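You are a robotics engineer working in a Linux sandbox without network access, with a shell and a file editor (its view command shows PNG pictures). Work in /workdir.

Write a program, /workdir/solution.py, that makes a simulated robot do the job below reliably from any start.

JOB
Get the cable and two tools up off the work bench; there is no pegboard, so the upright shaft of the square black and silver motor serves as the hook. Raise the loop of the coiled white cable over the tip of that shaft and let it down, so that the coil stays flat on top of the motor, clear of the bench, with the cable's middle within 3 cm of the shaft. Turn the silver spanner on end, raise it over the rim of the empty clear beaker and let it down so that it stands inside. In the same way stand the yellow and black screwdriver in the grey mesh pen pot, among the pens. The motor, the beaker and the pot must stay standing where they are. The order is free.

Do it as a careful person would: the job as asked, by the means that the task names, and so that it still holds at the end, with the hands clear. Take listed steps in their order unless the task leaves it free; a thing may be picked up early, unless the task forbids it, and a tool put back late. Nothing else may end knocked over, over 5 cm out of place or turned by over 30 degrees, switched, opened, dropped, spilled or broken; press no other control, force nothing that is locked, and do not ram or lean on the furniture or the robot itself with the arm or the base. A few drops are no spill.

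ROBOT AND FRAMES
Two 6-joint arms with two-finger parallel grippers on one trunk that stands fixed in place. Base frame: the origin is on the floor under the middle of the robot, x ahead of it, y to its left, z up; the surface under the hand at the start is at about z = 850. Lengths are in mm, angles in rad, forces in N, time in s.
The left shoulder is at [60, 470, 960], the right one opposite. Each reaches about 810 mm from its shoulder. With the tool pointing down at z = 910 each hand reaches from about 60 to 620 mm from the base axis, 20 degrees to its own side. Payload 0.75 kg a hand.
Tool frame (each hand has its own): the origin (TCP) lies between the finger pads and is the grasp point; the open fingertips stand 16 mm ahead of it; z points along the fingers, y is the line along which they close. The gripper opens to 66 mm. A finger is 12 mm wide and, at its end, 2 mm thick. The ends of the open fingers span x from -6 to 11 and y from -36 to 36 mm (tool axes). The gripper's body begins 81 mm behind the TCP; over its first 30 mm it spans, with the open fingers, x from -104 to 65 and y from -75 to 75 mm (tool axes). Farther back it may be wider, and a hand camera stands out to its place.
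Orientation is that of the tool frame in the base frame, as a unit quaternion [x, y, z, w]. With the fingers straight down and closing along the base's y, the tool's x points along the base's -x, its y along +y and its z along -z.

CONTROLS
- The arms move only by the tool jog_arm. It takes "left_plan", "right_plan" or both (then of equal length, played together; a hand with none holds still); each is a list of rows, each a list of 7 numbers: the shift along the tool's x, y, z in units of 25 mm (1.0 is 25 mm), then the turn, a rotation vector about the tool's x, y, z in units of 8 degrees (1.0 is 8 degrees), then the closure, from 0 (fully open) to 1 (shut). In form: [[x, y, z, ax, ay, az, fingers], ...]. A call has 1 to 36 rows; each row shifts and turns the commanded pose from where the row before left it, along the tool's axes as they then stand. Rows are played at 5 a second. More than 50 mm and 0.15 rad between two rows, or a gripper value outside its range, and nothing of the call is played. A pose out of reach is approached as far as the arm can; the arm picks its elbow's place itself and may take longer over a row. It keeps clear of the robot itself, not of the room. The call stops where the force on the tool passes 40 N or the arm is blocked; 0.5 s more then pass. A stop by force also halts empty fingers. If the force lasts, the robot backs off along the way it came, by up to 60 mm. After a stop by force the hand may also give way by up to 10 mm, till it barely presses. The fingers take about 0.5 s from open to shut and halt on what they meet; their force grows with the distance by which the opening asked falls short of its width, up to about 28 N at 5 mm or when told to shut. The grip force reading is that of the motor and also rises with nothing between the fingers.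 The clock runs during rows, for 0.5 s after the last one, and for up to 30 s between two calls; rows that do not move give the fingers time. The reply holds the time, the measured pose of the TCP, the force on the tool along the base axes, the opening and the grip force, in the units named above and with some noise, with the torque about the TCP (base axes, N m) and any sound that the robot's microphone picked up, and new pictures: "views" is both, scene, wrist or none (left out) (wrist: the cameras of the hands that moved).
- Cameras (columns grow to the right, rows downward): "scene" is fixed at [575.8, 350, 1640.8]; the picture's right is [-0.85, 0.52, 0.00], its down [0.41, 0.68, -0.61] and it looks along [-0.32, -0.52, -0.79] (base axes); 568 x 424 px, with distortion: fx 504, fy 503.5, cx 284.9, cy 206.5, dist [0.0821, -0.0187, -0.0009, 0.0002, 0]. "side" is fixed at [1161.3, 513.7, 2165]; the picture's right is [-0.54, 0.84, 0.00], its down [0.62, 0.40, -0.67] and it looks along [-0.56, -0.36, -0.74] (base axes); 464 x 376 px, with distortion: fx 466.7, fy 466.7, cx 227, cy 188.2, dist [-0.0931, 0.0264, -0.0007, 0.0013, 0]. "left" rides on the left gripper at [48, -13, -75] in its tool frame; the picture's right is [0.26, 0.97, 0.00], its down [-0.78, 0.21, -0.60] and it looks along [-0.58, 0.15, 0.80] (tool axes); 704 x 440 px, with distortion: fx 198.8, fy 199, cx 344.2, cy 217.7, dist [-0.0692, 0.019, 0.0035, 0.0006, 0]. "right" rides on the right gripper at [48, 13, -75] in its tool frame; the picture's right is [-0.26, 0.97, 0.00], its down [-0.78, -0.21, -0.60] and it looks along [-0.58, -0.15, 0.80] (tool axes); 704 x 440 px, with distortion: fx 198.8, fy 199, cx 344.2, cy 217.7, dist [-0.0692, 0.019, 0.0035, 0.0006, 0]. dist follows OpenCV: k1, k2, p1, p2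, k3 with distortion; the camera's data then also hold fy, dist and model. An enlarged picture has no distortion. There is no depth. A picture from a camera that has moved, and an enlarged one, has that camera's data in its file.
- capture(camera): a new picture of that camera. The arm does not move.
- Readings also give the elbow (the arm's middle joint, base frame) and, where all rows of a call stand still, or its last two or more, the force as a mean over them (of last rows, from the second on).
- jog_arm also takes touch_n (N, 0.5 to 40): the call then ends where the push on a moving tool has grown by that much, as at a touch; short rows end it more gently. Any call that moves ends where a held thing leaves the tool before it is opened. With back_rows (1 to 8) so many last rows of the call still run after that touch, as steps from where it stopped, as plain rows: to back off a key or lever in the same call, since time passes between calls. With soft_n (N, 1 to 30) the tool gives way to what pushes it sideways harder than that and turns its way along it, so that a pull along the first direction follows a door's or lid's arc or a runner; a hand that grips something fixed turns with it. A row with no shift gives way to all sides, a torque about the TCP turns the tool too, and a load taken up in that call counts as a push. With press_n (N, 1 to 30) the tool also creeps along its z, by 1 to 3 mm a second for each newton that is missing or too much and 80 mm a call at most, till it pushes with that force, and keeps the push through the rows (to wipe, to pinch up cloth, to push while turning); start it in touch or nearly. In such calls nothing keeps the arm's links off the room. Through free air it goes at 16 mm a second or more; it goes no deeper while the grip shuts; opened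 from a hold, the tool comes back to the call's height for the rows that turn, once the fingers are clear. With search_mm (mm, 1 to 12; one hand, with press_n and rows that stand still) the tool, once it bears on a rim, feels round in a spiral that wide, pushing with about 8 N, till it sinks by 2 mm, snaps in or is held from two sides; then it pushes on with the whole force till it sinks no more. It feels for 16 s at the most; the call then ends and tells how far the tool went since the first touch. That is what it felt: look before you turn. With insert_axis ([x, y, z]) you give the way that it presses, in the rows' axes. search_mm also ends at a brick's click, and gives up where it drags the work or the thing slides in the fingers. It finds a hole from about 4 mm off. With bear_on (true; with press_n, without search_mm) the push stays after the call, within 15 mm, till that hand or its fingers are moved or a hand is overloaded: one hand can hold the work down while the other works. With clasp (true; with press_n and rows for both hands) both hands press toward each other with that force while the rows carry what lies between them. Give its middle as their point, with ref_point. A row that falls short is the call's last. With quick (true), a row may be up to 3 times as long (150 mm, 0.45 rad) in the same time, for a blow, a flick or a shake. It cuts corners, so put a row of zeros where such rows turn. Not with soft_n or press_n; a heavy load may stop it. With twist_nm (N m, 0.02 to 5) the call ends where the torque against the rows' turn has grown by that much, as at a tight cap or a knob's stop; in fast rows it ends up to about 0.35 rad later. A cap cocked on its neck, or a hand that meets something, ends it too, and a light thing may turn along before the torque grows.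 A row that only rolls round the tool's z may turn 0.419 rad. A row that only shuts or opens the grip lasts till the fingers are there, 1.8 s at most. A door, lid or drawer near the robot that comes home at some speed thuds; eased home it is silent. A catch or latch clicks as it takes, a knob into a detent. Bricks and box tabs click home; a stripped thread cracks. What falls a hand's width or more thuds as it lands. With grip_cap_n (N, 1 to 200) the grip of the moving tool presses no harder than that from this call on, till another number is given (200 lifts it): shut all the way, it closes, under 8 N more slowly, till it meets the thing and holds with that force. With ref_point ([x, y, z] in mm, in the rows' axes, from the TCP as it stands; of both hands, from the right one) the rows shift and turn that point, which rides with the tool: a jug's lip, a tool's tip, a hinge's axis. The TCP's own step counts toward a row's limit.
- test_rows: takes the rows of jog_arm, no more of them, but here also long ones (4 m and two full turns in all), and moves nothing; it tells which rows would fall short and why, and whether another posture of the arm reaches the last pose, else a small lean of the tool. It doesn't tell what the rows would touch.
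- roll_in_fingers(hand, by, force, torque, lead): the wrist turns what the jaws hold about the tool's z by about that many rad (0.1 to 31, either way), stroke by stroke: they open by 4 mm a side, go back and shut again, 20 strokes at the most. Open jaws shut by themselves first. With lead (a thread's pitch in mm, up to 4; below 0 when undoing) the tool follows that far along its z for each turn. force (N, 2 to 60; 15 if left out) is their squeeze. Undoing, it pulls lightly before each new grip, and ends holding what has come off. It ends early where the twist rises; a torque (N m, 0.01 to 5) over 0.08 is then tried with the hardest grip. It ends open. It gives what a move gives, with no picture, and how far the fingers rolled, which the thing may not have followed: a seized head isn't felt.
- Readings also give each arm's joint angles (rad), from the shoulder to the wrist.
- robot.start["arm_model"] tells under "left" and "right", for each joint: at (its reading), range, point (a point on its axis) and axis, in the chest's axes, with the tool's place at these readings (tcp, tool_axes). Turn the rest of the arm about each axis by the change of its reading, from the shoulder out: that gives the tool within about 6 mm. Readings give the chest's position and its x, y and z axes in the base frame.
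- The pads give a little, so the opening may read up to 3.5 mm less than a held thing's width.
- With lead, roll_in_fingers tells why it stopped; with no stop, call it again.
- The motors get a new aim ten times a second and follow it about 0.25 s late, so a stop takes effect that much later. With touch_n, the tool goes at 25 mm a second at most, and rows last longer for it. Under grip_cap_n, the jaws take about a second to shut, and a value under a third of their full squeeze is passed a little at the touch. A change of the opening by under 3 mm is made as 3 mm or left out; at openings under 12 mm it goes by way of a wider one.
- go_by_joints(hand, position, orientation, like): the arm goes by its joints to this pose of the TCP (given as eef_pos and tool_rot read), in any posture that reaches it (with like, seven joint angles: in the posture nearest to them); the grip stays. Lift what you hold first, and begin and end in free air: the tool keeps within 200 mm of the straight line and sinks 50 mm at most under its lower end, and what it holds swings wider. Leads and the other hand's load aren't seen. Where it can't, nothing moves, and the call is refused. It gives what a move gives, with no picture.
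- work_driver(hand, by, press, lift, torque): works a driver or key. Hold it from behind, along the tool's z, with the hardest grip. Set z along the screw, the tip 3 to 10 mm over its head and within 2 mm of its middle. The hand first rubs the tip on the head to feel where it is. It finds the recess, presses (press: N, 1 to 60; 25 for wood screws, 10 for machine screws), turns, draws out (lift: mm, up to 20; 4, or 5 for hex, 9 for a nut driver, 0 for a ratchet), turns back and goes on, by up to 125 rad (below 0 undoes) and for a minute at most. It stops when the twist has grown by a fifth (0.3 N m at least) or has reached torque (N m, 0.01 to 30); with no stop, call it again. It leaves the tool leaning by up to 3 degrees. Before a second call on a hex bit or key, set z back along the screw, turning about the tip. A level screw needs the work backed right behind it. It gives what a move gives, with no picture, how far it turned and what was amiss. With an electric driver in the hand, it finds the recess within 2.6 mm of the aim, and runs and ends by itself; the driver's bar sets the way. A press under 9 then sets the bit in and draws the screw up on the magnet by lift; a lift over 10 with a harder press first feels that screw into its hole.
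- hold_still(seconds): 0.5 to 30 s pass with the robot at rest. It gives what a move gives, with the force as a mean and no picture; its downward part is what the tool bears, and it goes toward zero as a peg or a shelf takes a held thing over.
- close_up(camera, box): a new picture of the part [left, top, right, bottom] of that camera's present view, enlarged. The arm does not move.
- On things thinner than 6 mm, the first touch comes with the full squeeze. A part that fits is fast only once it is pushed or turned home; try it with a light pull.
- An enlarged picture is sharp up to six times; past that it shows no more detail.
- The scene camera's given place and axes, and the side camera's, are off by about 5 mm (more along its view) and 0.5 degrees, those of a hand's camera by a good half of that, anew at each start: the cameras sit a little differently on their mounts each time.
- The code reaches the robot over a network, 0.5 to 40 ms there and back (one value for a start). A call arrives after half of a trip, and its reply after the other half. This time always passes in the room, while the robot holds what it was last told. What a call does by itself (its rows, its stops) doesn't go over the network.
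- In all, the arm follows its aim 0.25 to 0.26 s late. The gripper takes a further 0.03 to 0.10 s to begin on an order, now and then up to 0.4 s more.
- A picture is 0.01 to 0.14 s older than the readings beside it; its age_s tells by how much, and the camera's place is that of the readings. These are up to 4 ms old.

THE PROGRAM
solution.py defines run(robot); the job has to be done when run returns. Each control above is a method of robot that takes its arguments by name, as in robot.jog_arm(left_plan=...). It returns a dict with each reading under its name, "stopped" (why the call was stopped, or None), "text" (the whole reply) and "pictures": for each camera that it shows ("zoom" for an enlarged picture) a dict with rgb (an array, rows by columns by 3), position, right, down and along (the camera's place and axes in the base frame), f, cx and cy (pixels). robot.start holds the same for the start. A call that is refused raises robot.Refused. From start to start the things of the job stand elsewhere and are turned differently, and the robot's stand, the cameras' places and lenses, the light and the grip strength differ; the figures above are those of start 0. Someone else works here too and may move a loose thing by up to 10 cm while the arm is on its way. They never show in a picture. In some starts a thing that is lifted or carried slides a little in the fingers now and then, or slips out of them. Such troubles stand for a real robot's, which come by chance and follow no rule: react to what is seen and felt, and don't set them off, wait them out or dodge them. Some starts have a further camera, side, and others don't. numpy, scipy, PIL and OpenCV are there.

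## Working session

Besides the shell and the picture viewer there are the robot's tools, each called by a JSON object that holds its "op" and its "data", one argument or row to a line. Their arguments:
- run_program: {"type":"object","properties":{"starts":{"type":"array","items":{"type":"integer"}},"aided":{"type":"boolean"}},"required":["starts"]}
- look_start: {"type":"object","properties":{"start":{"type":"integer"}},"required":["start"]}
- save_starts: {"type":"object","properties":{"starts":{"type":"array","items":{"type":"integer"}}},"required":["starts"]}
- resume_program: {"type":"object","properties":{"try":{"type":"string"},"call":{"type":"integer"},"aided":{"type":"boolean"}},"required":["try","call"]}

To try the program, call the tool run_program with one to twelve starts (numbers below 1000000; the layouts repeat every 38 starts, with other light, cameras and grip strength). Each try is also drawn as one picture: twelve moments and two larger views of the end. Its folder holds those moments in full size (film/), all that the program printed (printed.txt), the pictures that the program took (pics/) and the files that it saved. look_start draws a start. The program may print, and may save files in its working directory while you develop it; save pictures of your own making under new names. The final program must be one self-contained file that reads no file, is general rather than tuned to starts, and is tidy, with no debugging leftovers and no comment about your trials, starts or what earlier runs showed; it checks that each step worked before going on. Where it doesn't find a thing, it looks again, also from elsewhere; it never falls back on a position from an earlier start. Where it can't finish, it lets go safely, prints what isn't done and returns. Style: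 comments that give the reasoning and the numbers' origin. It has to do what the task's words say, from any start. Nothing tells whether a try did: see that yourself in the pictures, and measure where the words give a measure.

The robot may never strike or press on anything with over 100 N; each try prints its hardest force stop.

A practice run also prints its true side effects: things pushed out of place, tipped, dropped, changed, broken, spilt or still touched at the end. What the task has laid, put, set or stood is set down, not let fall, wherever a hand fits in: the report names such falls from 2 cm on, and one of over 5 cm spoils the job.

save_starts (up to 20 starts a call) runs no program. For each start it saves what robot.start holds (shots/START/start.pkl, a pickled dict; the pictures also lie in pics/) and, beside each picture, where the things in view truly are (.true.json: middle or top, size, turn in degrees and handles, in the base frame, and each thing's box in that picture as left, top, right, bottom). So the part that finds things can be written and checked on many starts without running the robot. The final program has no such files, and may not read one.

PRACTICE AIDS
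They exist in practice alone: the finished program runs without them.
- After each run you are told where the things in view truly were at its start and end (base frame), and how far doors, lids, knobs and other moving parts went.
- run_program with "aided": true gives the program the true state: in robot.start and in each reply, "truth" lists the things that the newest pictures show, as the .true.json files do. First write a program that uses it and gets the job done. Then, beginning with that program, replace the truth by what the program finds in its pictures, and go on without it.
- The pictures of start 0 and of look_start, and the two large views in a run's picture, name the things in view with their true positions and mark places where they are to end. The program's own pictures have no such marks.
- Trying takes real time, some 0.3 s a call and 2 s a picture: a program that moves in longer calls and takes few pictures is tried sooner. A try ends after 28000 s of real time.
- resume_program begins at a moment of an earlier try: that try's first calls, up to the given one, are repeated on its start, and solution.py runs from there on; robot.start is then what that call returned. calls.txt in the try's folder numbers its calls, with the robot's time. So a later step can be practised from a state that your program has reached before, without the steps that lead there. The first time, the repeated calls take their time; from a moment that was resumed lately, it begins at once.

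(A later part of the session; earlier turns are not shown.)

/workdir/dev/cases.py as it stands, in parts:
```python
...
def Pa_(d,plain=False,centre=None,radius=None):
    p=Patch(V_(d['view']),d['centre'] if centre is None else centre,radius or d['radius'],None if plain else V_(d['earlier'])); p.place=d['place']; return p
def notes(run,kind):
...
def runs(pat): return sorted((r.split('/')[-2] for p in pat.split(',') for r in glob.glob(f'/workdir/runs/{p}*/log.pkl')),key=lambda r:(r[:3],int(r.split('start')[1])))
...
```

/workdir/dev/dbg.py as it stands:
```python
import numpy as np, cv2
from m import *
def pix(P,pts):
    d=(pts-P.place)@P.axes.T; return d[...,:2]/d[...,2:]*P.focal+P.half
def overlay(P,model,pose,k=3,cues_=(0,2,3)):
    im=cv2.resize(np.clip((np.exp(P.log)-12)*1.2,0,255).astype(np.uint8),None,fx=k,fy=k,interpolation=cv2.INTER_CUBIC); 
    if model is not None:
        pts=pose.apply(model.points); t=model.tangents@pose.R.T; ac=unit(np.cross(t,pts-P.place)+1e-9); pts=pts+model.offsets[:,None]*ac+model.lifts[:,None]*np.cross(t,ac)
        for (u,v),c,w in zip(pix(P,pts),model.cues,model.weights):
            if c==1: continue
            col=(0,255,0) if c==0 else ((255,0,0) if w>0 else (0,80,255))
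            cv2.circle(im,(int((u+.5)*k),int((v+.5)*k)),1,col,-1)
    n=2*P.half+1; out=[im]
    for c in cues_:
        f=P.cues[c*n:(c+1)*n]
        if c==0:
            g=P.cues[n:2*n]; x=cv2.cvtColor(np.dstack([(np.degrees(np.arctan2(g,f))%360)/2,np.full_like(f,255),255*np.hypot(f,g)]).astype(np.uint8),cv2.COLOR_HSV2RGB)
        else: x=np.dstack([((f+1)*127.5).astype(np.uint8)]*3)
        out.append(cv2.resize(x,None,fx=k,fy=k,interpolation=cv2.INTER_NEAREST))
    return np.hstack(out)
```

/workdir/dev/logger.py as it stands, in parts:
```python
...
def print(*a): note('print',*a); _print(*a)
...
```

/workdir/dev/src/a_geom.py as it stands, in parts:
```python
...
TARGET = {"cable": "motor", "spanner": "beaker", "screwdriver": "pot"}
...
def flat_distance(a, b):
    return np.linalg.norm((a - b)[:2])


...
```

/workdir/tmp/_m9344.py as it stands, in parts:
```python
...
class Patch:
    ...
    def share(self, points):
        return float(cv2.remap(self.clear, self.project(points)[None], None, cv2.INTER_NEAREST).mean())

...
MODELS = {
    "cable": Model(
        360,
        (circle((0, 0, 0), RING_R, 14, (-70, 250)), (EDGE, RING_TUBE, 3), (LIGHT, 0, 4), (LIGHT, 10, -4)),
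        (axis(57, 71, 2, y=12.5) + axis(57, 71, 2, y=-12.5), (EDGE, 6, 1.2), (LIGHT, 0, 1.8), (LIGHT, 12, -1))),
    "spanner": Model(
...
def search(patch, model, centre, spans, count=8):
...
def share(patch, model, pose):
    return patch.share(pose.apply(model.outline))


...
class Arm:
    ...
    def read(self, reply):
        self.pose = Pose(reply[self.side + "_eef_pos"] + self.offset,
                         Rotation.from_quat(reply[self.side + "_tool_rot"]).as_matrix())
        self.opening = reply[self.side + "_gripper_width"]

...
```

```bash
cd /workdir/dev; cat src/c_arm.py src/d_plan.py
```

```text
class Setback(Exception):
    pass


OPEN = 66.0
OVERSHOOT = 28.0
HELD_WIDTH = {"cable": (6, 16), "spanner": (2, 15.2), "screwdriver": (22, 38)}


class Arm:
    def __init__(self, robot, side):
        self.robot, self.side = robot, side
        sign = 1 if side == "left" else -1
        start = robot.start
        self.shoulder = np.array(start["chest position"]) + start["arm_model"][side]["point"][1]
        self.parked = Pose(np.array([190.0, 300 * sign, BENCH + 280]), pointing(-0.9 * sign))
        self.offset = np.zeros(3)
        self.closure = 0.0
        self.shapes = {}
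        self.read(start)
        self.aim = self.pose

    def read(self, reply):
        self.pose = Pose(reply[self.side + "_eef_pos"] + self.offset,
                         Rotation.from_quat(reply[self.side + "_tool_rot"]).as_matrix())
        self.opening = reply[self.side + "_gripper_width"]

    def correct(self, by):
        by = np.clip(self.offset + by, -60, 60) - self.offset
        self.offset, self.shoulder = self.offset + by, self.shoulder + by
        self.pose, self.aim = self.pose.shifted(by), self.aim.shifted(by)

    def joints(self, pose):
        return inverse(self.shoulder, pose)

    def slack(self, pose):
        return joint_room(self.joints(pose))

    def shape(self, opening):
        key = round(opening / 4)
        if key not in self.shapes:
            blocks = [fill(b) for b in hand_blocks(self.side, 4 * key)]
            self.shapes[key] = np.concatenate(blocks[:4]), np.concatenate(blocks[4:])
        return self.shapes[key]

    def solids(self):
        elbow = forward(self.shoulder, self.joints(self.pose))[1]
        cube = 35 * np.array(list(itertools.product((-1, 1), repeat=3)))
        links = [np.concatenate([elbow + cube, end + cube]) for end in (self.shoulder, self.pose.apply((0, 0, -HAND)))]
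        return [self.pose.apply(fill(block)) for block in hand_blocks(self.side, self.opening)] + links

    def holds(self):
        return self.closure == 1 and self.opening > 1

    def play(self, poses, closures=None, **options):
        rows, last = [], self.aim
        for pose, closure in zip(poses, closures or [self.closure] * len(poses)):
            step = last.inverse() @ pose
            rows.append([*(step.p / 25).tolist(), *(np.degrees(turn_between(np.eye(3), step.R)) / 8).tolist(), closure])
            last = pose
        self.closure = rows[-1][6]
        for first in range(0, len(rows), 36):
            reply = self.robot.jog_arm(**{self.side + "_plan": rows[first:first + 36]}, views="none", **options)
            self.read(reply)
            if reply["stopped"]:
                self.aim = self.pose
                raise Setback(f"the {self.side} arm was {reply['stopped']}")
        self.aim = Pose(self.pose.p, last.R)

    def glide(self, poses, speed):
        sag = self.aim.R @ self.pose.R.T
        poses = [self.aim] + [Pose(pose.p, sag @ pose.R) for pose in poses]
        cost = np.cumsum([0] + [stride(a, b) for a, b in zip(poses, poses[1:])])
        count = int(1.5 * cost[-1] / speed) + 1
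        t = np.arange(1, count + 1) / count
        places = np.interp((3 * t ** 2 - 2 * t ** 3) * cost[-1], cost, np.arange(len(poses)))
        first = np.minimum(places.astype(int), len(poses) - 2)
        self.play([poses[i].toward(poses[i + 1], s - i) for i, s in zip(first, places)])

    def move(self, pose, speed=18.0):
        self.glide([pose], speed)
        self.settle(pose)

    def settle(self, pose):
        for _ in range(3):
            if flat_distance(pose.p, self.pose.p) < 2.5 and abs(pose.p[2] - self.pose.p[2]) < 8:
                break
            self.glide([pose], 18.0)

    def set_fingers(self, opening):
        self.play([self.aim.shifted(lift * UP) for lift in (5, 10, 15)], [1 - opening / OPEN] * 3)

    def press(self, rows, closure, slope=UP):
        self.play([self.aim] * rows, [closure] * rows, press_n=3, insert_axis=(-unit(slope) @ self.aim.R).tolist())

    def shut(self):
        try:
            self.press(6, 1.0)
        except Setback:
            self.play([self.aim] * 5, [1.0] * 5)

    def lower(self, pose, slope=UP, overshoot=OVERSHOOT):
        for stroke in range(12):
            height = self.pose.p[2]
            rows = int(np.clip((height - pose.p[2]) / 1.5 + 4, 6, 16))
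            self.press(rows, self.closure, slope)
            short = self.pose.p[2] - pose.p[2]
            if stroke and height - self.pose.p[2] < 0.2 * rows or short < -overshoot:
                break
            on_line = pose.shifted(short * slope)
            if short > 20 and flat_distance(self.pose.p, on_line.p) > 4:
                self.glide([on_line], 18)
        return short
CLUTTER_TOP = BENCH + 80
ABOVE_ALL = BENCH + 160
SAFE_GAP = 8.0
GOOD_GAP = 30.0
WIDE_GAP = 50.0
GRIP_OPENING = {"cable": 34.0, "spanner": 42.0, "screwdriver": 62.0}
GRIP_SPOTS = {"spanner": {40: 0, -30: 0.7, 50: 1, 28: 1.5, -20: 2}, "screwdriver": {-70: 0, -58: 0.5, -46: 2}}
LET_GO = {"cable": 20.0, "spanner": 40.0, "screwdriver": 64.0}


class Room:
    def __init__(self, things, stood, arms, arm, without=()):
        self.arm, self.things = arm, things
        self.rods = [rod for name, pose in things.items() if name not in without for rod in rods(name, pose)]
        self.rods += [rod for name in stood for rod in rods("stood tool", things[name])]
        self.rods.append((np.zeros(3), 2000 * UP, 40))
        for other in arms:
            self.rods.append((other.shoulder - 130 * UP, other.shoulder + 40 * UP, 85))
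            if other is not arm:
                tool = other.pose
                wrist = tool.apply((0, 0, -HAND))
                elbow = forward(other.shoulder, other.joints(tool))[1]
                self.rods += [(tool.apply((0, 0, 16)), tool.apply((0, 0, -81)), 70),
                              (tool.apply((-15, 0, -75)), tool.apply((-15, 0, -135)), 110),
                              (tool.p, wrist, 50), (wrist, elbow, 50), (elbow, other.shoulder, 50)]
        self.bounds = [(np.minimum(a, b) - r, np.maximum(a, b) + r) for a, b, r in self.rods]
        corners = [pose.p[:2] for pose in things.values()] + [a.shoulder[:2] for a in arms]
        self.sides = ConvexHull(corners + [(-100, 0)]).equations

    def over_clutter(self, points):
        inside = 45 - (points[:, :2] @ self.sides[:, :2].T + self.sides[:, 2]).max(1)
        return np.maximum(np.maximum(inside, points[:, 2] - CLUTTER_TOP), SAFE_GAP).min()

    def limbs(self, tool, opening):
        fingers, body = (tool.apply(points) for points in self.arm.shape(opening))
        elbow = forward(self.arm.shoulder, self.arm.joints(tool))[1]
        return fingers, body, np.linspace(tool.apply((0, 0, -HAND)), elbow, 8)

    def ball_gap(self, points, radii):
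        low, high = points.min(0) - 35 - WIDE_GAP, points.max(0) + 35 + WIDE_GAP
        near = [rod for rod, (a, b) in zip(self.rods, self.bounds) if (a < high).all() and (b > low).all()]
        return min([WIDE_GAP] + [(rod_distance(points, rod) - radii).min() for rod in near])

    def gaps(self, tool, opening, load=None):
        fingers, body, forearm = self.limbs(tool, opening)
        to_things = min(self.ball_gap(np.concatenate([fingers, body]), 0), self.ball_gap(forearm, 35))
        if load is not None:
            to_things = min(to_things, self.ball_gap(tool.apply(load[:, :3]), load[:, 3]))
        return np.array([to_things, min(body[:, 2].min() - BENCH, self.over_clutter(body))])

    def way(self, goal, opening, load=None, swayed=None):
        arm = self.arm
        swayed = np.array([(0.0, 0, 16, 0)]) if swayed is None else swayed
        least = min(SAFE_GAP, min(self.gaps(pose, opening, load).min() for pose in (arm.pose, goal)) - 3)
        q0, q1 = arm.joints(arm.pose), arm.joints(goal)
        t = np.linspace(0, 1, int(np.abs(q1 - q0).max() / 0.07) + 8)[1:-1]
        best, limit = None, np.inf
        for arch, wrist_lead in itertools.product((0, 0.1, 0.2, 0.35, 0.5, 0.7), (0, 0.9, -0.9)):
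            path = q0 + np.outer(t, q1 - q0)
            path[:, 1] -= arch * np.sin(np.pi * t) ** 0.6
            path[:, 3:] += np.outer(wrist_lead * t * (1 - t), (q1 - q0)[3:])
            poses = [forward(arm.shoulder, q)[0] for q in path] + [goal]
            cost = 0
            for before, pose in zip([arm.pose] + poses, poses):
                gap, balls = self.gaps(pose, opening, load).min(), pose.apply(swayed[:, :3])
                risk = (2 * ((WIDE_GAP - min(gap, self.ball_gap(balls, swayed[:, 3]) + 10)) / 20) ** 3
                        + (max(ABOVE_ALL - balls[:, 2].min(), 0) / 40) ** 2)
                cost += np.inf if gap < least else (0.5 + risk) * stride(before, pose)
                if cost >= limit:
                    break
            else:
                best, limit = poses, cost
        if best is None:
            raise Setback("there is no free way for the arm")
        return best

    def clear_share(self, tool, camera, points):
        fingers, body, forearm = self.limbs(tool, 20)
        solid = np.concatenate([fingers, body, forearm]) - camera
        radii = np.repeat([5, 12, 40], [len(fingers), len(body), len(forearm)])[:, None]
        along = solid @ unit(points - camera).T
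        aside = (solid ** 2).sum(1)[:, None] - along ** 2
        hidden = ((aside < radii ** 2) & (along < np.linalg.norm(points - camera, axis=1))).any(0)
        return 1 - hidden.mean()


def raised(arm, pose, most):
    for lift in np.arange(most, 0, -10.0):
        if arm.slack(pose.shifted(lift * UP)) > 0.06:
            return pose.shifted(lift * UP)
    return pose


def lookout(arm, R, spot):
    for height, inward in itertools.product((ABOVE_ALL, ABOVE_ALL - 30, ABOVE_ALL - 60), range(0, 81, 20)):
        back = (height - spot[2]) / -R[2, 2] + 16
        pose = Pose(spot - back * R[:, 2] + inward * unit((arm.shoulder - spot) * (1, 1, 0)), R)
        if arm.slack(pose) > 0.06:
            return pose
    raise Setback("the hand cannot get a view of it")


def shortfall(*gaps):
    least = np.min(gaps, 0)
    return np.inf if least.min() < 0 else ((np.maximum(GOOD_GAP - least, 0) / 10) ** 2 + np.maximum(SAFE_GAP - least, 0)).sum()


def strain(arm, poses):
    slack = min(arm.slack(pose) for pose in poses)
    return np.inf if slack < 0.02 else 30 * max(0.4 - slack, 0) ** 2 + 100 * max(0.16 - slack, 0)


def grasps(name):
    half = GRIP_OPENING[name] / 2 + 2
    tips = np.array([(x, y, 16) for x in (-5, 7) for y in (-half, half)])

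    def grasp(spot, heading, lean, flipped, roll=0.0):
        R = turn(roll * level(heading)) @ pointing(heading, lean, flipped)
        depth = (REST[name] + (tips @ R[2]).min() - R[2, 0]) / R[2, 2]
        return Pose(spot - R @ (1, 0, depth), R)

    if name == "cable":
        angles, leans = np.radians(np.arange(60, 301, 20)), np.radians([0, 12, 24, 32, 38])
        for angle, side, lean in itertools.product(angles, (1, -1), leans):
            cost = 2 * lean + 0.8 * (abs(angle - np.pi) - 0.9) ** 2
            yield cost, grasp(RING_R * level(angle), angle + side * np.pi / 2, lean, False)
        return
    rolls = np.radians([0, 10, -10, 18, -18] if name == "screwdriver" else [0])
    leans = np.radians([-20, -10, 0, 10, 20, 30])
    for (spot, cost), roll, lean, flipped in itertools.product(GRIP_SPOTS[name].items(), rolls, leans, (True, False)):
        cost += 4 * abs(lean) + 7 * abs(roll) + 0.7 * (not flipped)
        yield cost, grasp(np.array([spot, 0, 0]), np.pi * (spot > 0), lean, flipped, roll)


def in_hand(name, grip):
    return grip.inverse() @ Pose(-3.5 * UP, rot_y(0.08)) if name == "screwdriver" else grip.inverse()


HOVER = {"cable": 48.0, "spanner": 130.0, "screwdriver": 158.0}


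@dataclass
class Placing:
    cost: float
    above: Pose
    down: Pose
    eased: Pose
    away: Pose

    @property
    def slope(self):
        step = self.above.p - self.down.p
        return step / step[2]


def stances(name, heading, target):
    if name == "spanner":
        for cost, lean in ((0, 12), (0.5, 18)):
            yield cost, heading, np.radians(lean), -3 * level(heading), UP
        return
    for pen, side in itertools.product((0, 120, 240), (1, -1)):
        toward = bearing(target.R[:, 0]) + np.radians(pen + 35 * side)
        foot = -25 * level(toward) + 12 * side * level(toward + np.pi / 2)
        yield 6 * np.cos(toward - heading) ** 2, toward, np.radians(20), foot, UP + 0.2 * level(toward)


def placings(name, held, target):
    headings = np.radians(np.arange(0, 360, 15))
    if name == "cable":
        for yaw in headings:
            flat = rot_z(yaw) @ (np.eye(3) if held.R[2, 2] < 0 else np.diag([1.0, -1, -1]))
            off_finger = unit((flat @ held.R.T @ held.p) * (1, 1, 0))
            ring = Pose(target.p + (MOTOR_H + REST[name]) * UP - 8 * level(yaw) - 2 * off_finger, flat)
            down = ring @ held.inverse()
            yield Placing(0, down.shifted(HOVER[name] * UP), down, down, down.shifted(40 * UP))
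        return
    tip, top = pivoted(name, held, 0.04).apply(tool_ends(name, held))
    along = unit(tip - top)
    across = unit(np.cross((0, 0, 1), along))
    frame = np.stack([along, across, np.cross(along, across)])
    for heading in headings:
        for cost, toward, lean, foot, slope in stances(name, heading, target):
            way = -np.cos(lean) * UP - np.sin(lean) * level(toward)
            side = unit(np.cross(level(heading), way))
            R = np.stack([way, side, np.cross(way, side)], 1) @ frame
            down = Pose(target.p + FLOOR * UP + foot - R @ tip, R)
            eased = down.shifted(22 * (name == "screwdriver") * level(toward))
            yield Placing(cost, down.shifted(HOVER[name] * slope), down, eased, eased.shifted(-40 * R[:, 2] + 10 * UP))


def load_balls(name, held):
    balls = carried_balls(name)
    return np.column_stack([held.apply(balls[:, :3]), balls[:, 3]])


def best_placing(room, cameras, name, held, target, start, habit=0.15, limit=np.inf, shun=()):
    arm, options = room.arm, []
    q0 = arm.joints(start)
    for placing in placings(name, held, target):
        q = arm.joints(placing.above)
        if joint_room(q) > 0.02:
            placing.cost += strain(arm, [placing.above, placing.down, placing.away]) + habit * np.abs(q - q0)[3:].sum()
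            placing.cost += 20 * sum(np.linalg.norm(turn_between(R, placing.above.R)) < 0.45 for R in shun)
            options.append(placing)
    load = load_balls(name, held)
    mouth = target.apply([(*32 * level(a)[:2], 85) for a in np.arange(8) * np.pi / 4])
    best = None
    for placing in sorted(options, key=lambda option: option.cost):
        if placing.cost >= limit:
            break
        if name == "cable":
            plugs = placing.down.apply(load[-4:, :3])
            under = plugs * (1, 1, 0) + (BENCH + 10) * UP
            crowding = min([np.inf] + [rod_distance(under, rod).min() for other, pose in room.things.items()
                                       if other not in ("cable", "motor") for rod in rods(other, pose)])
            placing.cost += (max(80 - crowding, 0) / 30) ** 2
            placing.cost += shortfall(room.gaps(placing.above, LET_GO[name]) + 12, (crowding, room.over_clutter(plugs) + 8))
        else:
            placing.cost += shortfall(room.gaps(placing.down, LET_GO[name]),
                                      *(room.gaps(pose, LET_GO[name]) + 10 for pose in (placing.eased, placing.away)))
        if placing.cost >= limit:
            continue
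        shares = [min(room.clear_share(placing.above, camera, points) for points in (placing.above.apply(load[:, :3]), mouth))
                  for camera in cameras]
        placing.cost += 8 * (1 - max(shares)) ** 2 + 2 * (1 - min(shares)) ** 2
        if name in LENGTH:
            sideways = np.abs(unit(np.array(cameras) - placing.above.p) @ placing.above.R[:, 1])
            placing.cost += 10 * max(0.3 - (shares * sideways).max(), 0)
        if placing.cost < limit:
            best, limit = placing, placing.cost
    return best


def best_grasp(rooms, cameras, name, thing, target, tried, habit=0.0):
    options = []
    for room in rooms:
        for cost, grip in grasps(name):
            tool = thing @ grip
            cost += strain(room.arm, [tool, tool.shifted(60 * UP)])
            cost += sum(side == room.arm.side and np.allclose(grip.R, old.R) for side, old in tried)
            options.append((cost + habit * np.linalg.norm(turn_between(room.arm.pose.R, tool.R)), room, grip))
    best, limit = None, np.inf
    for cost, room, grip in sorted(options, key=lambda option: option[0]):
        if cost >= limit:
            break
        tool = thing @ grip
        cost += shortfall(*(room.gaps(tool.shifted(lift * UP), GRIP_OPENING[name]) for lift in (0, 35, 70, 105)))
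        placing = cost < limit and best_placing(room, cameras, name, in_hand(name, grip), target, tool, limit=limit - cost)
        if placing:
            best, limit = (room.arm, grip), cost + placing.cost
    if best is None:
        raise Setback("no hand can take it from where it lies")
    return best
```

```bash
cd /workdir/dev; cat src/e_job.py; cat logger.py; cat ed.py
```

```text
SURE = {"motor": 0.6, "cable": 0.62, "pot": 0.42, "screwdriver": 0.72, "spanner": 0.6, "spanner on edge": 0.74, "beaker": 0.47}
EXPECTED = 0.12
SURE_NEAR = {"cable": 0.62, "spanner": 0.33, "spanner on edge": 0.5, "screwdriver": 0.6}
SURE_HAND = 0.3
SURE_HELD = {"cable": 0.45, "spanner": 0.5, "screwdriver": 0.5}
SURE_PLACED, LIKELY_PLACED = 0.65, 0.4
AREA_MIDDLE, AREA_SPANS = np.array([420.0, 0.0, BENCH]), (216, 576)
EASIEST_FIRST = ("motor", "cable", "pot", "screwdriver", "spanner", "beaker")
ORDER = ("cable", "spanner", "screwdriver")
ATTEMPTS = 9


def note(*words):
    pass


def discs(centre, *sizes):
    return np.array([centre + radius * level(a) + height * UP for radius, height in sizes for a in np.arange(12) * np.pi / 6])


class Camera:
    def __init__(self, robot, name):
        self.robot, self.name = robot, name
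        self.whole = View(robot.start["pictures"][name])
        self.skews = {}
        self.backdrops = {}

    def skew(self, name=None):
        return self.skews.get(name, np.median(list(self.skews.values()) or [np.zeros(3)], 0))

    def frame(self, points):
        pixels = self.whole.project(points + self.skew())
        pixels = np.clip(pixels[pixels[:, 0] > -1e4], 0, self.whole.size).astype(int)
        if len(pixels) > 1 and np.ptp(pixels, axis=0).min() > 20:
            return [*pixels.min(0).tolist(), *pixels.max(0).tolist()]

    def picture(self, box=None):
        if box:
            return self.robot.close_up(camera=self.name, box=box)["pictures"]["zoom"]
        return self.robot.capture(camera=self.name)["pictures"][self.name]


@dataclass
class Load:
    name: str
    arm: Arm
    origin: Pose
    offset: np.ndarray
    grip: Pose
    held: Pose
    ray: np.ndarray = None
    returns: int = 0

    @property
    def pose(self):
        return self.arm.pose @ self.held


class Job:
    def __init__(self, robot):
        self.robot = robot
        self.arms = [Arm(robot, side) for side in ("left", "right")]
        self.cameras = [Camera(robot, name) for name in ("scene", "side") if name in robot.start["pictures"]]
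        self.eyes = [camera.whole.place for camera in self.cameras]
        self.things = {}
        self.looks = {name: name for pair in TARGET.items() for name in pair}
        self.placed = set()
        self.load = None
        self.tried = {name: [] for name in TARGET}

    def view(self, camera, picture, target=None, shown=None, erased=()):
        hidden = [solid + camera.skew(target) for arm in self.arms if arm is not shown for solid in arm.solids()]
        return View(picture, hidden, erased)

    def wrist_patch(self, arm, centre, radius):
        picture = self.robot.capture(camera=arm.side)["pictures"][arm.side]
        view = View({**picture, "position": picture["position"] + arm.offset}, arm.solids()[:4])
        return Patch(view, centre, radius)

    def candidates(self, name, look, patches, centre, spans):
        model, sure = MODELS[look], SURE[look]
        known = self.things.get(name) if look == self.looks[name] else None
        guesses = [known] if known else []
        centre = np.array([*centre[:2], BENCH + REST.get(name, 0)])
        for camera, patch in patches.items():
            found = search(patch, model, centre + camera.skew(name), spans)[:2]
            guesses += [pose.shifted(-camera.skew(name)) for score, pose in found if score > sure - 0.05]
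        for guess in guesses:
            support, sightings = EXPECTED * (guess is known), {}
            for camera, patch in patches.items():
                window = 8 if guess is known and name in camera.skews else 25 if camera.skews else 45
                twist = (0, 0, 0.1 if model.period else 0)
                score, pose = fit([patch], model, guess.shifted(camera.skew(name)), (window, window, 0), twist)
                visible = share(patch, model, pose)
                note("locate", name, camera.name, guess is known, score, visible, pose, look)
                support += score - sure * visible
                if score > (max(visible, 0.4) * (sure - EXPECTED) if guess is known else sure):
                    sightings[camera] = pose
            if sightings:
                yield support, look, guess is known, sightings

    def locate(self, name, patches, centre, spans, refine=True):
        looks = [name, "spanner on edge"] if name == "spanner" and self.tried[name] else [name]
        options = [option for look in looks for option in self.candidates(name, look, patches, centre, spans)]
        if not options:
            return False
        _, self.looks[name], unmoved, sightings = max(options, key=lambda option: option[0])
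        if refine or not unmoved:
            place = np.mean([pose.p - camera.skew(name) for camera, pose in sightings.items()], 0)
            self.things[name] = Pose(place, next(iter(sightings.values())).R)
            for camera, pose in sightings.items():
                camera.skews[name] = pose.p - place
        return True

    def survey(self, pictures=None):
        patches = {camera: Patch(self.view(camera, pictures[camera.name] if pictures else camera.picture()),
                                 AREA_MIDDLE + 40 * UP, 700) for camera in self.cameras}
        finished = [*self.placed, *(TARGET[name] for name in self.placed)]
        return [name for name in EASIEST_FIRST if name not in finished
                and (name in self.things and self.locate(name, patches, self.things[name].p, (110, 110))
                     or self.locate(name, patches, AREA_MIDDLE, AREA_SPANS))]

    def hunt(self, name):
        for y in (0, -350, 350):
            spot = AREA_MIDDLE + (0, y, 0)
            views = {camera: self.view(camera, camera.picture(camera.frame(discs(spot, (300, 0))))) for camera in self.cameras}
            if self.locate(name, {camera: Patch(view, spot, 400) for camera, view in views.items()}, spot, (216, 216)):
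                return
        for arm, y in itertools.product(self.arms, (60, 330)):
            spot = np.array([400, np.sign(arm.shoulder[1]) * y, BENCH + REST.get(name, 0)])
            self.travel(arm, lookout(arm, pointing(bearing(spot - arm.shoulder), 0.5), spot))
            if name in self.survey():
                return self.park()
            found = search(self.wrist_patch(arm, spot, 400), MODELS[self.looks[name]], spot, (216, 216))
            self.park()
            if found and found[0][0] > SURE[self.looks[name]]:
                self.things[name] = found[0][1]
                return
        raise Setback(f"the {name} is nowhere to be seen")

    def surroundings(self, name):
        top = HOVER[name] + LENGTH.get(name, MOTOR_H) + 25
        centre = self.things[TARGET[name]].p
        return centre + top / 3 * UP, discs(centre, (150, 0), (160, 95), (110, top))

    def take_backdrops(self, name):
        target, patches = TARGET[name], {}
        centre, points = self.surroundings(name)
        for camera in self.cameras:
            balls = load_balls(name, self.things[name].shifted(camera.skew(name)))
            ghost = [discs(ball[:3], (ball[3] + 12, 0), (ball[3], ball[3])) for ball in balls]
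            box = camera.frame(points)
            picture = camera.picture(box)
            camera.backdrops[name] = box, self.view(camera, picture, erased=ghost)
            patches[camera] = Patch(self.view(camera, picture), centre, 280)
        if not self.locate(target, patches, self.things[target].p, (110, 110)):
            raise Setback(f"a closer look does not show the {target}")

    def room(self, arm, *without):
        stood = [TARGET[name] for name in self.placed if name in LENGTH]
        return Room(self.things, stood, self.arms, arm, without)

    def travel(self, arm, goal):
        opening = max(arm.opening, OPEN * (1 - arm.closure))
        if self.load and self.load.arm is arm:
            name, held = self.load.name, self.load.held
            droops = (0, 0.45, 0.9) if name in LENGTH else (0,)
            swayed = np.concatenate([load_balls(name, pivoted(name, held, droop)) for droop in droops])
            arm.glide(self.room(arm, name).way(goal, opening, load_balls(name, held), swayed), 22)
        else:
            arm.glide(self.room(arm).way(goal, opening), 35)
        arm.settle(goal)

    def rise(self, arm, height):
        if height - arm.pose.p[2] > 15:
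            arm.glide([raised(arm, arm.pose, height - arm.pose.p[2])], 18)

    def park(self):
        for arm in self.arms:
            if np.linalg.norm(arm.pose.p - arm.offset - arm.parked.p) > 40:
                self.rise(arm, ABOVE_ALL)
                self.travel(arm, arm.parked.shifted(arm.offset))
            arm.correct(-arm.offset)

    def aim_by_wrist(self, arm, name):
        model, guess = MODELS[self.looks[name]], self.things[name]
        patch = self.wrist_patch(arm, guess.p, 220)
        score, seen = fit([patch], model, guess, (24, 24, 0), (0, 0, 0.3))
        elsewhere, _ = fit([patch], model, guess, (100, 100, 0), (0, 0, 0.3), 4.0)
        note("hover", name, score, share(patch, model, seen), guess, seen, patch, arm.pose, elsewhere)
        if elsewhere > score + 0.08 or score < 0.75 * SURE_NEAR[self.looks[name]] * max(share(patch, model, seen), 0.4):
            return False
        arm.correct(guess.p - seen.p)
        self.things[name] = Pose(guess.p, seen.R)
        return True

    def pick(self, name):
        def choose(arms, habit):
            return best_grasp([self.room(arm, name) for arm in arms], self.eyes, name, self.things[name],
                              self.things[TARGET[name]], self.tried[name], habit)

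        arm, grip = choose(self.arms, 0.0)
        arm.closure = 1 - GRIP_OPENING[name] / OPEN
        self.travel(arm, lookout(arm, (self.things[name] @ grip).R, self.things[name].p))

        confirmed = name in self.survey()
        guess = self.things[name]
        patch = self.wrist_patch(arm, guess.p, 280)
        found = search(patch, MODELS[self.looks[name]], guess.p, (45, 45) if confirmed else (130, 130))
        note("lookout", name, confirmed, guess, found[:3], patch, arm.pose)
        if not found or found[0][0] < SURE_NEAR[self.looks[name]]:
            raise Setback(f"the hand's camera does not find the {name}")
        seen = found[0][1]
        self.things[name] = Pose(guess.p if confirmed else seen.p, seen.R)
        arm, grip = choose([arm], 1.0)
        arm.correct(self.things[name].p - seen.p)
        hover = (self.things[name] @ grip).shifted(50 * UP)
        self.travel(arm, raised(arm, hover, 70))
        arm.move(hover)
        if not self.aim_by_wrist(arm, name):
            raise Setback(f"the {name} is no longer under the hand")

        self.tried[name].append((arm.side, grip))
        for _ in range(3):
            tool = self.things[name] @ grip
            arm.move(tool.shifted(20 * UP))
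            short = arm.lower(tool, overshoot=9)
            note("down", name, short, tool, arm.pose)
            if short > 14:
                raise Setback(f"the fingers met something above the {name}")
            if short > -9:
                arm.correct(-short * UP)
            else:
                self.rise(arm, tool.p[2] + 30)
                arm.move(tool.shifted(3 * UP))
            if not self.aim_by_wrist(arm, name):
                raise Setback(f"the {name} is not between the fingers")
            if flat_distance((self.things[name] @ grip).p, arm.pose.p) < 8:
                break
            self.rise(arm, tool.p[2] + 20)
        held = in_hand(name, grip)
        self.load = load = Load(name, arm, arm.pose, arm.offset, held, held)
        arm.shut()
        note("shut", name, arm.opening, arm.pose)
        if not HELD_WIDTH[name][0] < arm.opening < HELD_WIDTH[name][1]:
            arm.set_fingers(GRIP_OPENING[name])
            raise Setback(f"the fingers did not close on the {name}")
        if name == "spanner" and arm.opening < 8:
            load.grip = load.held = held @ Pose(8 * UP, turn((np.pi / 2, 0, 0)))

    def changes(self, camera, name, picture, shown=None):
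        target = TARGET[name]
        patch = Patch(self.view(camera, picture, target, shown), self.surroundings(name)[0], 280, camera.backdrops[name][1])
        patch.place = patch.place - camera.skew(target)
        return patch

    def sight(self, load, resting):
        name, arm, target, model = load.name, load.arm, TARGET[load.name], RAISED[load.name]
        pictures = {camera: camera.picture(camera.backdrops[name][0]) for camera in self.cameras}
        cameras = [camera for camera in self.cameras if target in camera.skews]
        if name in LENGTH and not resting:
            patches = [self.changes(camera, name, pictures[camera], arm) for camera in cameras]
            patches = [patch for patch in patches if patch.share(arm.pose.apply(arm.shape(arm.opening)[0])) > 0.5]
            if not patches:
                return False
            score, astray = find_hand(patches, arm.pose.p, arm.solids(), 16 * (len(patches) > 1))
            note("hand", name, score, astray, len(patches), patches, resting, arm.pose)
            if score < SURE_HAND:
                return False
            arm.correct(astray)
        plain = {camera: Patch(self.view(camera, picture), self.surroundings(name)[0], 280) for camera, picture in pictures.items()}
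        if not self.locate(target, plain, self.things[target].p, (110, 110), False):
            return False
        patches = [self.changes(camera, name, pictures[camera]) for camera in cameras]
        patches = [patch for patch in patches if share(patch, model, load.pose) > 0.4]
        if not patches:
            return False
        if name in LENGTH:
            score, seen = find_held(patches, name, arm.pose, load.held if resting else load.grip, resting)
        else:
            score, seen = fit(patches, model, load.pose, (32, 32, 20 * (len(patches) > 1 and not resting)), (0.18, 0.18, 0.3), 4.0)
        visible = sum(share(patch, model, seen) for patch in patches)
        note("sight", name, score, visible, len(patches), load.pose, seen, self.things[target], patches, resting, arm.pose)
        if score < SURE_HELD[name] * max(visible, 0.4):
            return False
        if name == "cable":
            arm.correct(((seen @ load.held.inverse()).p - arm.pose.p) * (1, 1, 0))
        elif resting and seen.R[:, 0] @ load.pose.R[:, 0] > np.cos(0.2):
            return True
        load.held = arm.pose.inverse() @ seen
        ray = UP if len(patches) > 1 else patches[0].place - seen.p
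        load.ray = ray / ray[2]
        return True

    def well_placed(self, load, placing):
        target = self.things[TARGET[load.name]].p
        if load.name == "cable":
            return flat_distance(load.pose.p, target) < 18 and flat_distance(load.pose.apply((RING_TO_MIDDLE, 0, 0)), target) < 22
        tip, top = load.pose.apply(tool_ends(load.name, load.held))
        behind = (target - tip) @ unit((top - tip) * (1, 1, 0))
        return flat_distance(tip + (RIM_H - FLOOR) * placing.slope, target) < 28 and (load.name == "spanner" or behind > 14)

    def place(self, load):
        name, arm = load.name, load.arm
        shun, aimed = [], False
        self.rise(arm, arm.pose.p[2] + 130)
        arm.correct(-arm.offset)
        for _ in range(10):
            if not arm.holds():
                raise Setback("it slipped out of the fingers")
            placing = best_placing(self.room(arm, name), self.eyes, name, load.held, self.things[TARGET[name]], arm.pose,
                                   habit=3.0 if aimed else 0.15, shun=shun)
            if placing is None:
                raise Setback("the hand cannot bring it there")
            near = (flat_distance(arm.pose.p, placing.above.p) < 15
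                    and np.linalg.norm(turn_between(arm.pose.R, placing.above.R)) < 0.14)
            self.travel(arm, placing.above)
            if not (aimed and near):
                aimed = self.sight(load, False)
                if not aimed:
                    shun.append(placing.above.R)
                continue
            short = arm.lower(placing.down, placing.slope)
            note("lowered", name, short, placing.down, arm.pose)
            if short < (16 if name == "cable" else 30):
                arm.correct(-short * load.ray)
                self.sight(load, True)
                if arm.holds() and short > -OVERSHOOT and self.well_placed(load, placing):
                    return self.let_go(load, placing)
            elif name in LENGTH and abs(RIM_H - FLOOR - short) < 25:
                arm.correct((RIM_H - FLOOR - short) * load.ray)
            arm.glide([arm.pose.shifted(max(placing.above.p[2] - arm.pose.p[2], 20) * placing.slope)], 18)
            aimed = False
        raise Setback("it could not be brought into place")

    def let_go(self, load, placing):
        arm = load.arm
        self.things[load.name] = load.pose
        self.placed.add(load.name)
        arm.set_fingers(LET_GO[load.name])
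        arm.glide([arm.pose.shifted(pose.p - placing.down.p) for pose in (placing.eased, placing.away)], 6)
        self.rise(arm, arm.pose.p[2] + 90)

    def put_back(self, load):
        arm, name = load.arm, load.name
        if not arm.holds():
            if flat_distance(load.pose.p, self.things[TARGET[name]].p) < 50 and load.pose.p[2] > BENCH + 50:
                self.placed.add(name)
            return
        load.returns += 1
        if load.returns <= 3:
            if flat_distance(arm.pose.p, load.origin.p) > 40 or np.linalg.norm(turn_between(arm.pose.R, load.origin.R)) > 0.3:
                self.rise(arm, BENCH + 80 + HOVER[name] * (1 + (name != "cable")))
                self.travel(arm, raised(arm, load.origin, 130))
            arm.correct(load.offset - arm.offset)
            arm.move(load.origin.shifted(40 * UP))
            arm.lower(load.origin)
        elif load.returns == 4:
            arm.lower(arm.pose.shifted((load.origin.p - arm.pose.p) * UP))
        arm.set_fingers(GRIP_OPENING[name])

    def likeness_in_place(self, camera, name):
        foot = self.things[TARGET[name]].p
        patch = self.changes(camera, name, camera.picture(camera.backdrops[name][0]))
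        if name in LENGTH:
            score, pose = find_stood([patch], name, foot + FLOOR * UP)
            note("in place", name, camera.name, score, True, pose, foot, patch)
            return score
        found = search(patch, RAISED[name], foot + (MOTOR_H + REST[name]) * UP, (24, 24))[:1]
        note("in place", name, camera.name, *(found or [(0, None)])[0], foot, patch)
        return sum(score for score, pose in found if flat_distance(pose.apply((RING_TO_MIDDLE, 0, 0)), foot) < 30)

    def review(self):
        for name in sorted(self.placed):
            score = max(self.likeness_in_place(camera, name) for camera in self.cameras)
            if score < SURE_PLACED:
                self.placed.remove(name)
                pose = self.things.pop(name)
                if score > LIKELY_PLACED and name not in self.survey():
                    self.placed.add(name)
                    self.things[name] = pose

    def attempt(self, name):
        seen = self.survey()
        for wanted in (name, TARGET[name]):
            if wanted not in seen:
                self.hunt(wanted)
        self.take_backdrops(name)
        self.pick(name)
        self.place(self.load)

    def do(self):
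        self.survey(self.robot.start["pictures"])
        attempts = dict.fromkeys(ORDER, 0)
        for _ in range(2 * len(ORDER) * ATTEMPTS):
            try:
                if self.load:
                    self.put_back(self.load)
                    self.load = None
                self.park()
                self.review()
                left = [name for name in ORDER if name not in self.placed and attempts[name] < ATTEMPTS]
                if not left:
                    break
                name = min(left, key=lambda name: attempts[name] // 3)
                attempts[name] += 1
                self.attempt(name)
            except (Setback, self.robot.Refused) as trouble:
                print(f"Setback: {trouble}.")
        for name, target in TARGET.items():
            print(f"The {name} is in its place at the {target}." if name in self.placed else f"Not done: the {name} is not at the {target}.")


def run(robot):
    Job(robot).do()


import pickle as _pickle, time as _time, traceback as _tb
_SCENE_ONLY=False
_LOG=[]
_Patch=Patch
class Patch(_Patch):
    def __init__(s,view,centre,radius,earlier=None):
        _Patch.__init__(s,view,centre,radius,earlier); s.src=(view,centre.copy(),radius,earlier)
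def _view(v):
    if v is None: return None
    if not hasattr(v,'packed'): v.packed=dict(vars(v),rgb=cv2.imencode('.png',v.rgb)[1],clear=cv2.imencode('.png',v.clear)[1])
    return v.packed
def _plain(w):
    if isinstance(w,Patch): return dict(view=_view(w.src[0]),centre=w.src[1],radius=w.src[2],earlier=_view(w.src[3]),place=w.place.copy())
    if isinstance(w,Pose): return dict(p=w.p.copy(),R=w.R.copy())
    if isinstance(w,(list,tuple)): return [_plain(x) for x in w]
    return w
def note(*words): _LOG.append(dict(name='note',words=_plain(words)))
class _Logged:
    def __init__(s,robot):
        s.r=robot; s.n=0; s.start=dict(robot.start); s.Refused=robot.Refused
        s.keep('start',{},robot.start)
        if _SCENE_ONLY: s.start['pictures']={k:v for k,v in s.start['pictures'].items() if k!='side'}
        s.start.pop('truth',None)
    def keep(s,name,kw,R):
        d={k:v for k,v in R.items() if k not in('pictures',)}
        d['pictures']={c:{k:(v if k!='rgb' else cv2.imencode('.png',v)[1]) for k,v in p.items()} for c,p in R['pictures'].items()}
        _LOG.append(dict(n=s.n,name=name,kw=kw,R=d,wall=_time.time()))
    def __getattr__(s,name):
        def f(**kw):
            R=getattr(s.r,name)(**kw); s.n+=1; s.keep(name,kw,R); return R
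        return f
_print=print
def print(*a): note('print',*a); _print(*a)
def run(robot):
    try: Job(_Logged(robot)).do()
    except Exception: print(_tb.format_exc())
    finally: _pickle.dump(_LOG,open('log.pkl','wb'))
def sub(f,a,b,n=1):
    s=open(f'/workdir/dev/src/{f}.py').read(); assert s.count(a)>=1,(f,a); open(f'/workdir/dev/src/{f}.py','w').write(s.replace(a,b) if n==0 else s.replace(a,b,n))
def between(f,a,b,new):
    s=open(f'/workdir/dev/src/{f}.py').read(); i=s.index(a); j=s.index(b,i) if b else len(s); open(f'/workdir/dev/src/{f}.py','w').write(s[:i]+new+s[j:])
```

```bash
cd /workdir/dev; cat ip2.py; cat util.py | head -60; cat mod.py; ls ../; ls ../tries 2>/dev/null | tail -30
```

```text
from cases import *
import multiprocessing as mp
name=sys.argv[2]
def one(a):
    r,i=a; c=notes(r,'in place')[i]; w=c['w']; P=Pa_(w[7])
    s,pose=find_stood([P],name,w[6]+4*UP)
    t=c['T'][name]; tg=c['T'][TARGET[name]]
    inside=np.hypot(*(np.array(t['centre'])-tg['centre'])[:2])<45 and t['centre'][2]>900
    return r,c['n'],w[2],round(s,2),round(share(P,STOOD[name],pose),2),inside,round(w[3],2)
jobs=[]
for r in runs(sys.argv[1]):
    cnt={}
    for i,c in enumerate(notes(r,'in place')):
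        if c['w'][1]==name:
            k=c['w'][2]; cnt[k]=cnt.get(k,0)+1
            jobs.append((r,i))
with mp.Pool(2) as p: R=p.map(one,jobs)
for cam in('scene','side'):
    print(cam,'true',sorted(x[3] for x in R if x[5] and x[2]==cam))
print('low',sorted((x for x in R if x[5]),key=lambda x:x[3])[:10])
print('false',[x for x in R if not x[5]])
import pickle, json, numpy as np, cv2, glob, os
def load(s): return pickle.load(open(f'/workdir/shots/{s}/start.pkl','rb'))
def truth(s):
    T={}
    for f in sorted(glob.glob(f'/workdir/shots/{s}/pics/*.true.json')):
        for t in json.load(open(f))['things']:
            n=t['name']
            if 'top' in t: n+=' top'
            if n=='ballpoint pen':
                T.setdefault('pens',{})[tuple(t['centre'])]=t
            else: T[n]=t
    return T
def montage(ims,cols,path=None,labels=None):
    h=max(i.shape[0] for i in ims); w=max(i.shape[1] for i in ims)
    rows=(len(ims)+cols-1)//cols
    M=np.zeros((rows*h,cols*w,3),np.uint8)
    for k,i in enumerate(ims):
        if i.ndim==2: i=np.dstack([i]*3)
        i=np.ascontiguousarray(i).copy()
        if labels is not None: cv2.putText(i,str(labels[k]),(3,14),cv2.FONT_HERSHEY_SIMPLEX,0.5,(0,255,0),1)
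        M[k//cols*h:k//cols*h+i.shape[0],k%cols*w:k%cols*w+i.shape[1]]=i
    if path: cv2.imwrite(path,M[:,:,::-1])
    return M
from scipy.spatial.transform import Rotation as Rot
def proj(c,P):
    d=np.asarray(P,float)-c['position']; z=d@c['along']; x=d@c['right']/z; y=d@c['down']/z
    if 'dist' in c:
        k1,k2,p1,p2,k3=c['dist']; r2=x*x+y*y; g=1+k1*r2+k2*r2*r2+k3*r2**3
        x,y=x*g+2*p1*x*y+p2*(r2+2*x*x), y*g+p1*(r2+2*y*y)+2*p2*x*y
    return np.stack([c['cx']+c['f']*x,c['cy']+c.get('fy',c['f'])*y],-1)
def corners(t):
    s=np.array(t['size'])/2; R=Rot.from_euler('z',t['yaw'],degrees=True)
    return R.apply([[a*s[0],b*s[1],c*s[2]] for a in (-1,1) for b in (-1,1) for c in (-1,1)])+t['centre']
import types,sys,os
def build(*parts):
    m=types.ModuleType('m'); sys.modules['m']=m
    src=''.join(open(f'/workdir/dev/src/{f}.py').read()+'\n\n' for f in parts)
    open('/workdir/tmp/_m%d.py'%os.getpid(),'w').write(src); exec(compile(src,'/workdir/tmp/_m%d.py'%os.getpid(),'exec'),m.__dict__); return m
NAMES={'coiled cable':'cable','servo motor':'motor','spanner':'spanner','cross screwdriver':'screwdriver','lab beaker':'beaker','pen pot':'pot'}
__pycache__
dev
pics
runs
shots
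solution.py
start0
tmp
```

```bash
cd /workdir/dev; cat cases.py; ls ../runs | tail -25; cat fin.py; cat lg.py
```

```text
import os; os.environ['OPENBLAS_NUM_THREADS']='1'
from lg import *
from mod import *
build('a_geom','b_see','c_arm','d_plan','e_job'); from m import *
import m as M_
from dbg import *
import glob
cv2.setNumThreads(1)
def P_(w): return Pose(w['p'],w['R'])
def V_(d):
    if d is None: return None
    v=View.__new__(View); v.__dict__.update(d); v.rgb=cv2.imdecode(d['rgb'],cv2.IMREAD_COLOR); v.clear=cv2.imdecode(d['clear'],0); return v
def Pa_(d,plain=False,centre=None,radius=None):
    p=Patch(V_(d['view']),d['centre'] if centre is None else centre,radius or d['radius'],None if plain else V_(d['earlier'])); p.place=d['place']; return p
def notes(run,kind):
    f=f'/workdir/tmp/notes_{run}.pkl'
    if not os.path.exists(f):
        out=[]; T={}
        for e in pickle.load(open(f'/workdir/runs/{run}/log.pkl','rb')):
            if 'R' in e:
                n=e['n']
                for t in e['R'].get('truth',[]):
                    if t['name'] in NAMES and 'centre' in t: T[NAMES[t['name']]]=dict(t,n=n)
                if 'left_gripper_width' in e['R']: W={s:(e['R'][s+'_gripper_width'],np.array(e['R'][s+'_eef_pos']),np.array(e['R'][s+'_tool_rot'])) for s in('left','right')}
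            elif e['words'][0]!='locate': out.append(dict(run=run,n=n,w=e['words'],T=dict(T),W=W))
        pickle.dump(out,open(f,'wb'))
    return [c for c in pickle.load(open(f,'rb')) if c['w'][0]==kind]
def runs(pat): return sorted((r.split('/')[-2] for p in pat.split(',') for r in glob.glob(f'/workdir/runs/{p}*/log.pkl')),key=lambda r:(r[:3],int(r.split('start')[1])))
def true_mid(c,name): return np.array(c['T'][name]['centre'])
def true_axis(c,name):
    t=c['T'][name]
    if name=='screwdriver': return unit(np.array(t['centre'])-t['handles'][0])
017_start25
017_start30
017_start33
017_start4
018_start19
019_start1
019_start14
019_start18
019_start2
019_start21
019_start24
019_start27
019_start3
019_start8
019_start9
020_start10
020_start12
020_start18
020_start22
020_start26
020_start30
020_start32
020_start34
020_start36
020_start5
from lg import *
import glob
for f in sorted(glob.glob(f'/workdir/runs/{sys.argv[1]}*/log.pkl')):
    L=[e for e in pickle.load(open(f,'rb')) if 'R' in e]; T={};T0={}
    for e in L:
        for t in e['R'].get('truth',[]):
            if t['name'] in NAMES and 'centre' in t: T[NAMES[t['name']]]=t; T0.setdefault(NAMES[t['name']],t)
    d=lambda a,b: np.array(T[a]['centre'])-T[b]['centre']
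    m=lambda a: np.linalg.norm(np.array(T[a]['centre'])-T0[a]['centre'])
    a=T['screwdriver']; x=np.array(a['handles'][0])-a['centre']
    print('%-14s'%f.split('/')[-2],'calls %3d t%4d'%(len(L),max(e['R'].get('time',0) for e in L)),' '.join('%s r%2.0f z%3.0f t%3d |'%(a[:2],np.hypot(*d(a,b)[:2]),T[a]['centre'][2]-850,T[a]['tilt']) for a,b in(('cable','motor'),('spanner','beaker'),('screwdriver','pot'))),'lean %2.0f'%np.degrees(np.arctan2(np.hypot(*x[:2]),x[2])),'foot',a['foot_top_z'][0]-850,'moved %.0f %.0f %.0f'%(m('motor'),m('beaker'),m('pot')))
import pickle, numpy as np, cv2, sys
from util import *
from mod import NAMES
np.set_printoptions(suppress=True,precision=1,linewidth=220)
def loadlog(run):
    L=pickle.load(open(f'/workdir/runs/{run}/log.pkl','rb'))
    for e in L:
        if 'R' not in e: continue
        for c,p in e['R']['pictures'].items():
            p['rgb']=cv2.imdecode(p['rgb'],cv2.IMREAD_COLOR)
            for k in('position','right','down','along'): p[k]=np.array(p[k],float)
    return L
def fm(w):
    if isinstance(w,dict) and 'view' in w: return 'P'
    if isinstance(w,dict):
        R=w['R']; x=R[:,0]
        return '<%s az%d el%d>'%(' '.join('%.0f'%v for v in w['p']),np.degrees(np.arctan2(x[1],x[0])),np.degrees(np.arcsin(np.clip(x[2],-1,1))))
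    if isinstance(w,list): return '['+' '.join(fm(x) for x in w)+']'
    if isinstance(w,(float,np.floating)): return '%.2f'%w
    return str(w)
def dump(run,a=0,b=10**6,locate=False,calls=True):
    n=0; T={}
    for e in loadlog(run):
        n=e.get('n',n)
        if 'R' in e:
            for t in e['R'].get('truth',[]):
                if t['name'] in NAMES and 'centre' in t: T[NAMES[t['name']]]=t
        if not a<=n<=b: continue
        if e['name']=='note':
            w=e['words']
            if w[0]=='locate' and not locate: continue
            t=T.get(w[1]) if isinstance(w[1],str) else None
            print('     #',' '.join(fm(x) for x in w),'' if t is None else ' TRUE %s %d'%(np.array(t['centre']).round().astype(int),t['yaw']))
        elif not calls: continue
        elif e['name']=='jog_arm':
            s='left' if 'left_plan' in e['kw'] else 'right'; P=np.array(e['kw'][s+'_plan']); R=e['R']
            print(n,'t%.0f'%R['time'],s[0],len(P),'P' if 'press_n' in e['kw'] else '','d%.0f'%np.linalg.norm(P[:,:3].sum(0)*25),'c%.2f'%P[-1,6],np.array(R[s+'_eef_pos']),'w',R[s+'_gripper_width'],'F',np.array(R[s+'_contact_force']),(R['stopped'] or '')[:70])
        else: print(n,e['name'],*e['kw'].values())
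if __name__=='__main__':
    a=sys.argv[2:]; dump(sys.argv[1],*map(int,a[:2]),locate='l' in a,calls='q' not in a)
```

```bash
cd /workdir/dev; cat > st.py <<'EOF'
from cases import *
import multiprocessing as mp
def one(a):
    r,i=a; c=notes(r,'in place')[i]; w=c['w']; name=w[1]; tg=TARGET[name]
    pd,foot=(w[7],w[6]) if name!='cable' else (w[6],w[5])
    P=Pa_(pd,plain=True)
    f=search(P,MODELS[tg],foot,(40,40))
    t=c['T'][tg]
    s,pose=f[0]
    return tg,r,c['n'],w[2],round(s,2),round(share(P,MODELS[tg],pose),2),round(float(flat_distance(pose.p,foot))),t['tilt']
jobs=[]
for r in runs(sys.argv[1]):
    for i,c in enumerate(notes(r,'in place')): jobs.append((r,i))
with mp.Pool(2) as p: R=p.map(one,jobs)
for tg in('motor','beaker','pot'):
  for cam in('scene','side'):
    X=[x for x in R if x[0]==tg and x[3]==cam and x[7]<20]
    print(tg,cam,len(X),sorted(x[4] for x in X)[:12],'median',np.median([x[4] for x in X]),'dist',sorted(x[6] for x in X)[-6:])
print('tipped',[x for x in R if x[7]>=20])
EOF
time python st.py 019,020
```

```text
multiprocessing.pool.RemoteTraceback: 
"""
Traceback (most recent call last):
  File "/workdir/dev/st.py", line 6, in one
    P=Pa_(pd,plain=True)
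  File "/workdir/dev/cases.py", line 14, in Pa_
    p=Patch(V_(d['view']),d['centre'] if centre is None else centre,radius or d['radius'],None if plain else V_(d['earlier'])); p.place=d['place']; return p
               ~^^^^^^^^
IndexError: only integers, slices (`:`), ellipsis (`...`), numpy.newaxis (`None`) and integer or boolean arrays are valid indices
"""

The above exception was the direct cause of the following exception:

Traceback (most recent call last):
  File "/workdir/dev/st.py", line 14, in <module>
    with mp.Pool(2) as p: R=p.map(one,jobs)
                            ~~~~~^^^^^^^^^^
IndexError: only integers, slices (`:`), ellipsis (`...`), numpy.newaxis (`None`) and integer or boolean arrays are valid indices

real	0m3.158s
user	0m3.986s
sys	0m1.052s
```

```bash
cd /workdir/dev; python - <<'EOF'
s=open('st.py').read()
s=s.replace("pd,foot=(w[7],w[6]) if name!='cable' else (w[6],w[5])","pd,foot=w[-1],w[-2]")
open('st.py','w').write(s)
EOF
time python st.py 019,020
```

```text
motor scene 69 [0.52, 0.53, 0.53, 0.53, 0.54, 0.54, 0.54, 0.54, 0.54, 0.57, 0.59, 0.59] median 0.66 dist [8, 9, 18, 19, 19, 32]
motor side 32 [0.59, 0.62, 0.62, 0.68, 0.68, 0.68, 0.69, 0.69, 0.69, 0.7, 0.7, 0.7] median 0.72 dist [4, 5, 5, 5, 6, 6]
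beaker scene 39 [0.48, 0.48, 0.53, 0.53, 0.54, 0.55, 0.55, 0.56, 0.6, 0.6, 0.67, 0.67] median 0.68 dist [2, 2, 2, 3, 10, 11]
beaker side 21 [0.53, 0.55, 0.59, 0.59, 0.66, 0.66, 0.66, 0.66, 0.67, 0.67, 0.67, 0.67] median 0.67 dist [1, 2, 2, 2, 2, 3]
pot scene 19 [0.51, 0.51, 0.52, 0.53, 0.55, 0.56, 0.56, 0.58, 0.58, 0.6, 0.61, 0.61] median 0.6 dist [2, 2, 3, 3, 3, 5]
pot side 9 [0.52, 0.54, 0.55, 0.57, 0.57, 0.6, 0.61, 0.62, 0.68] median 0.57 dist [1, 1, 2, 2, 2, 3]
tipped [('beaker', '020_start26', 105, 'scene', 0.22, 1.0, 26, 90), ('beaker', '020_start26', 152, 'scene', 0.21, 1.0, 21, 90)]
real	0m8.947s
user	0m14.078s
sys	0m2.874s
```

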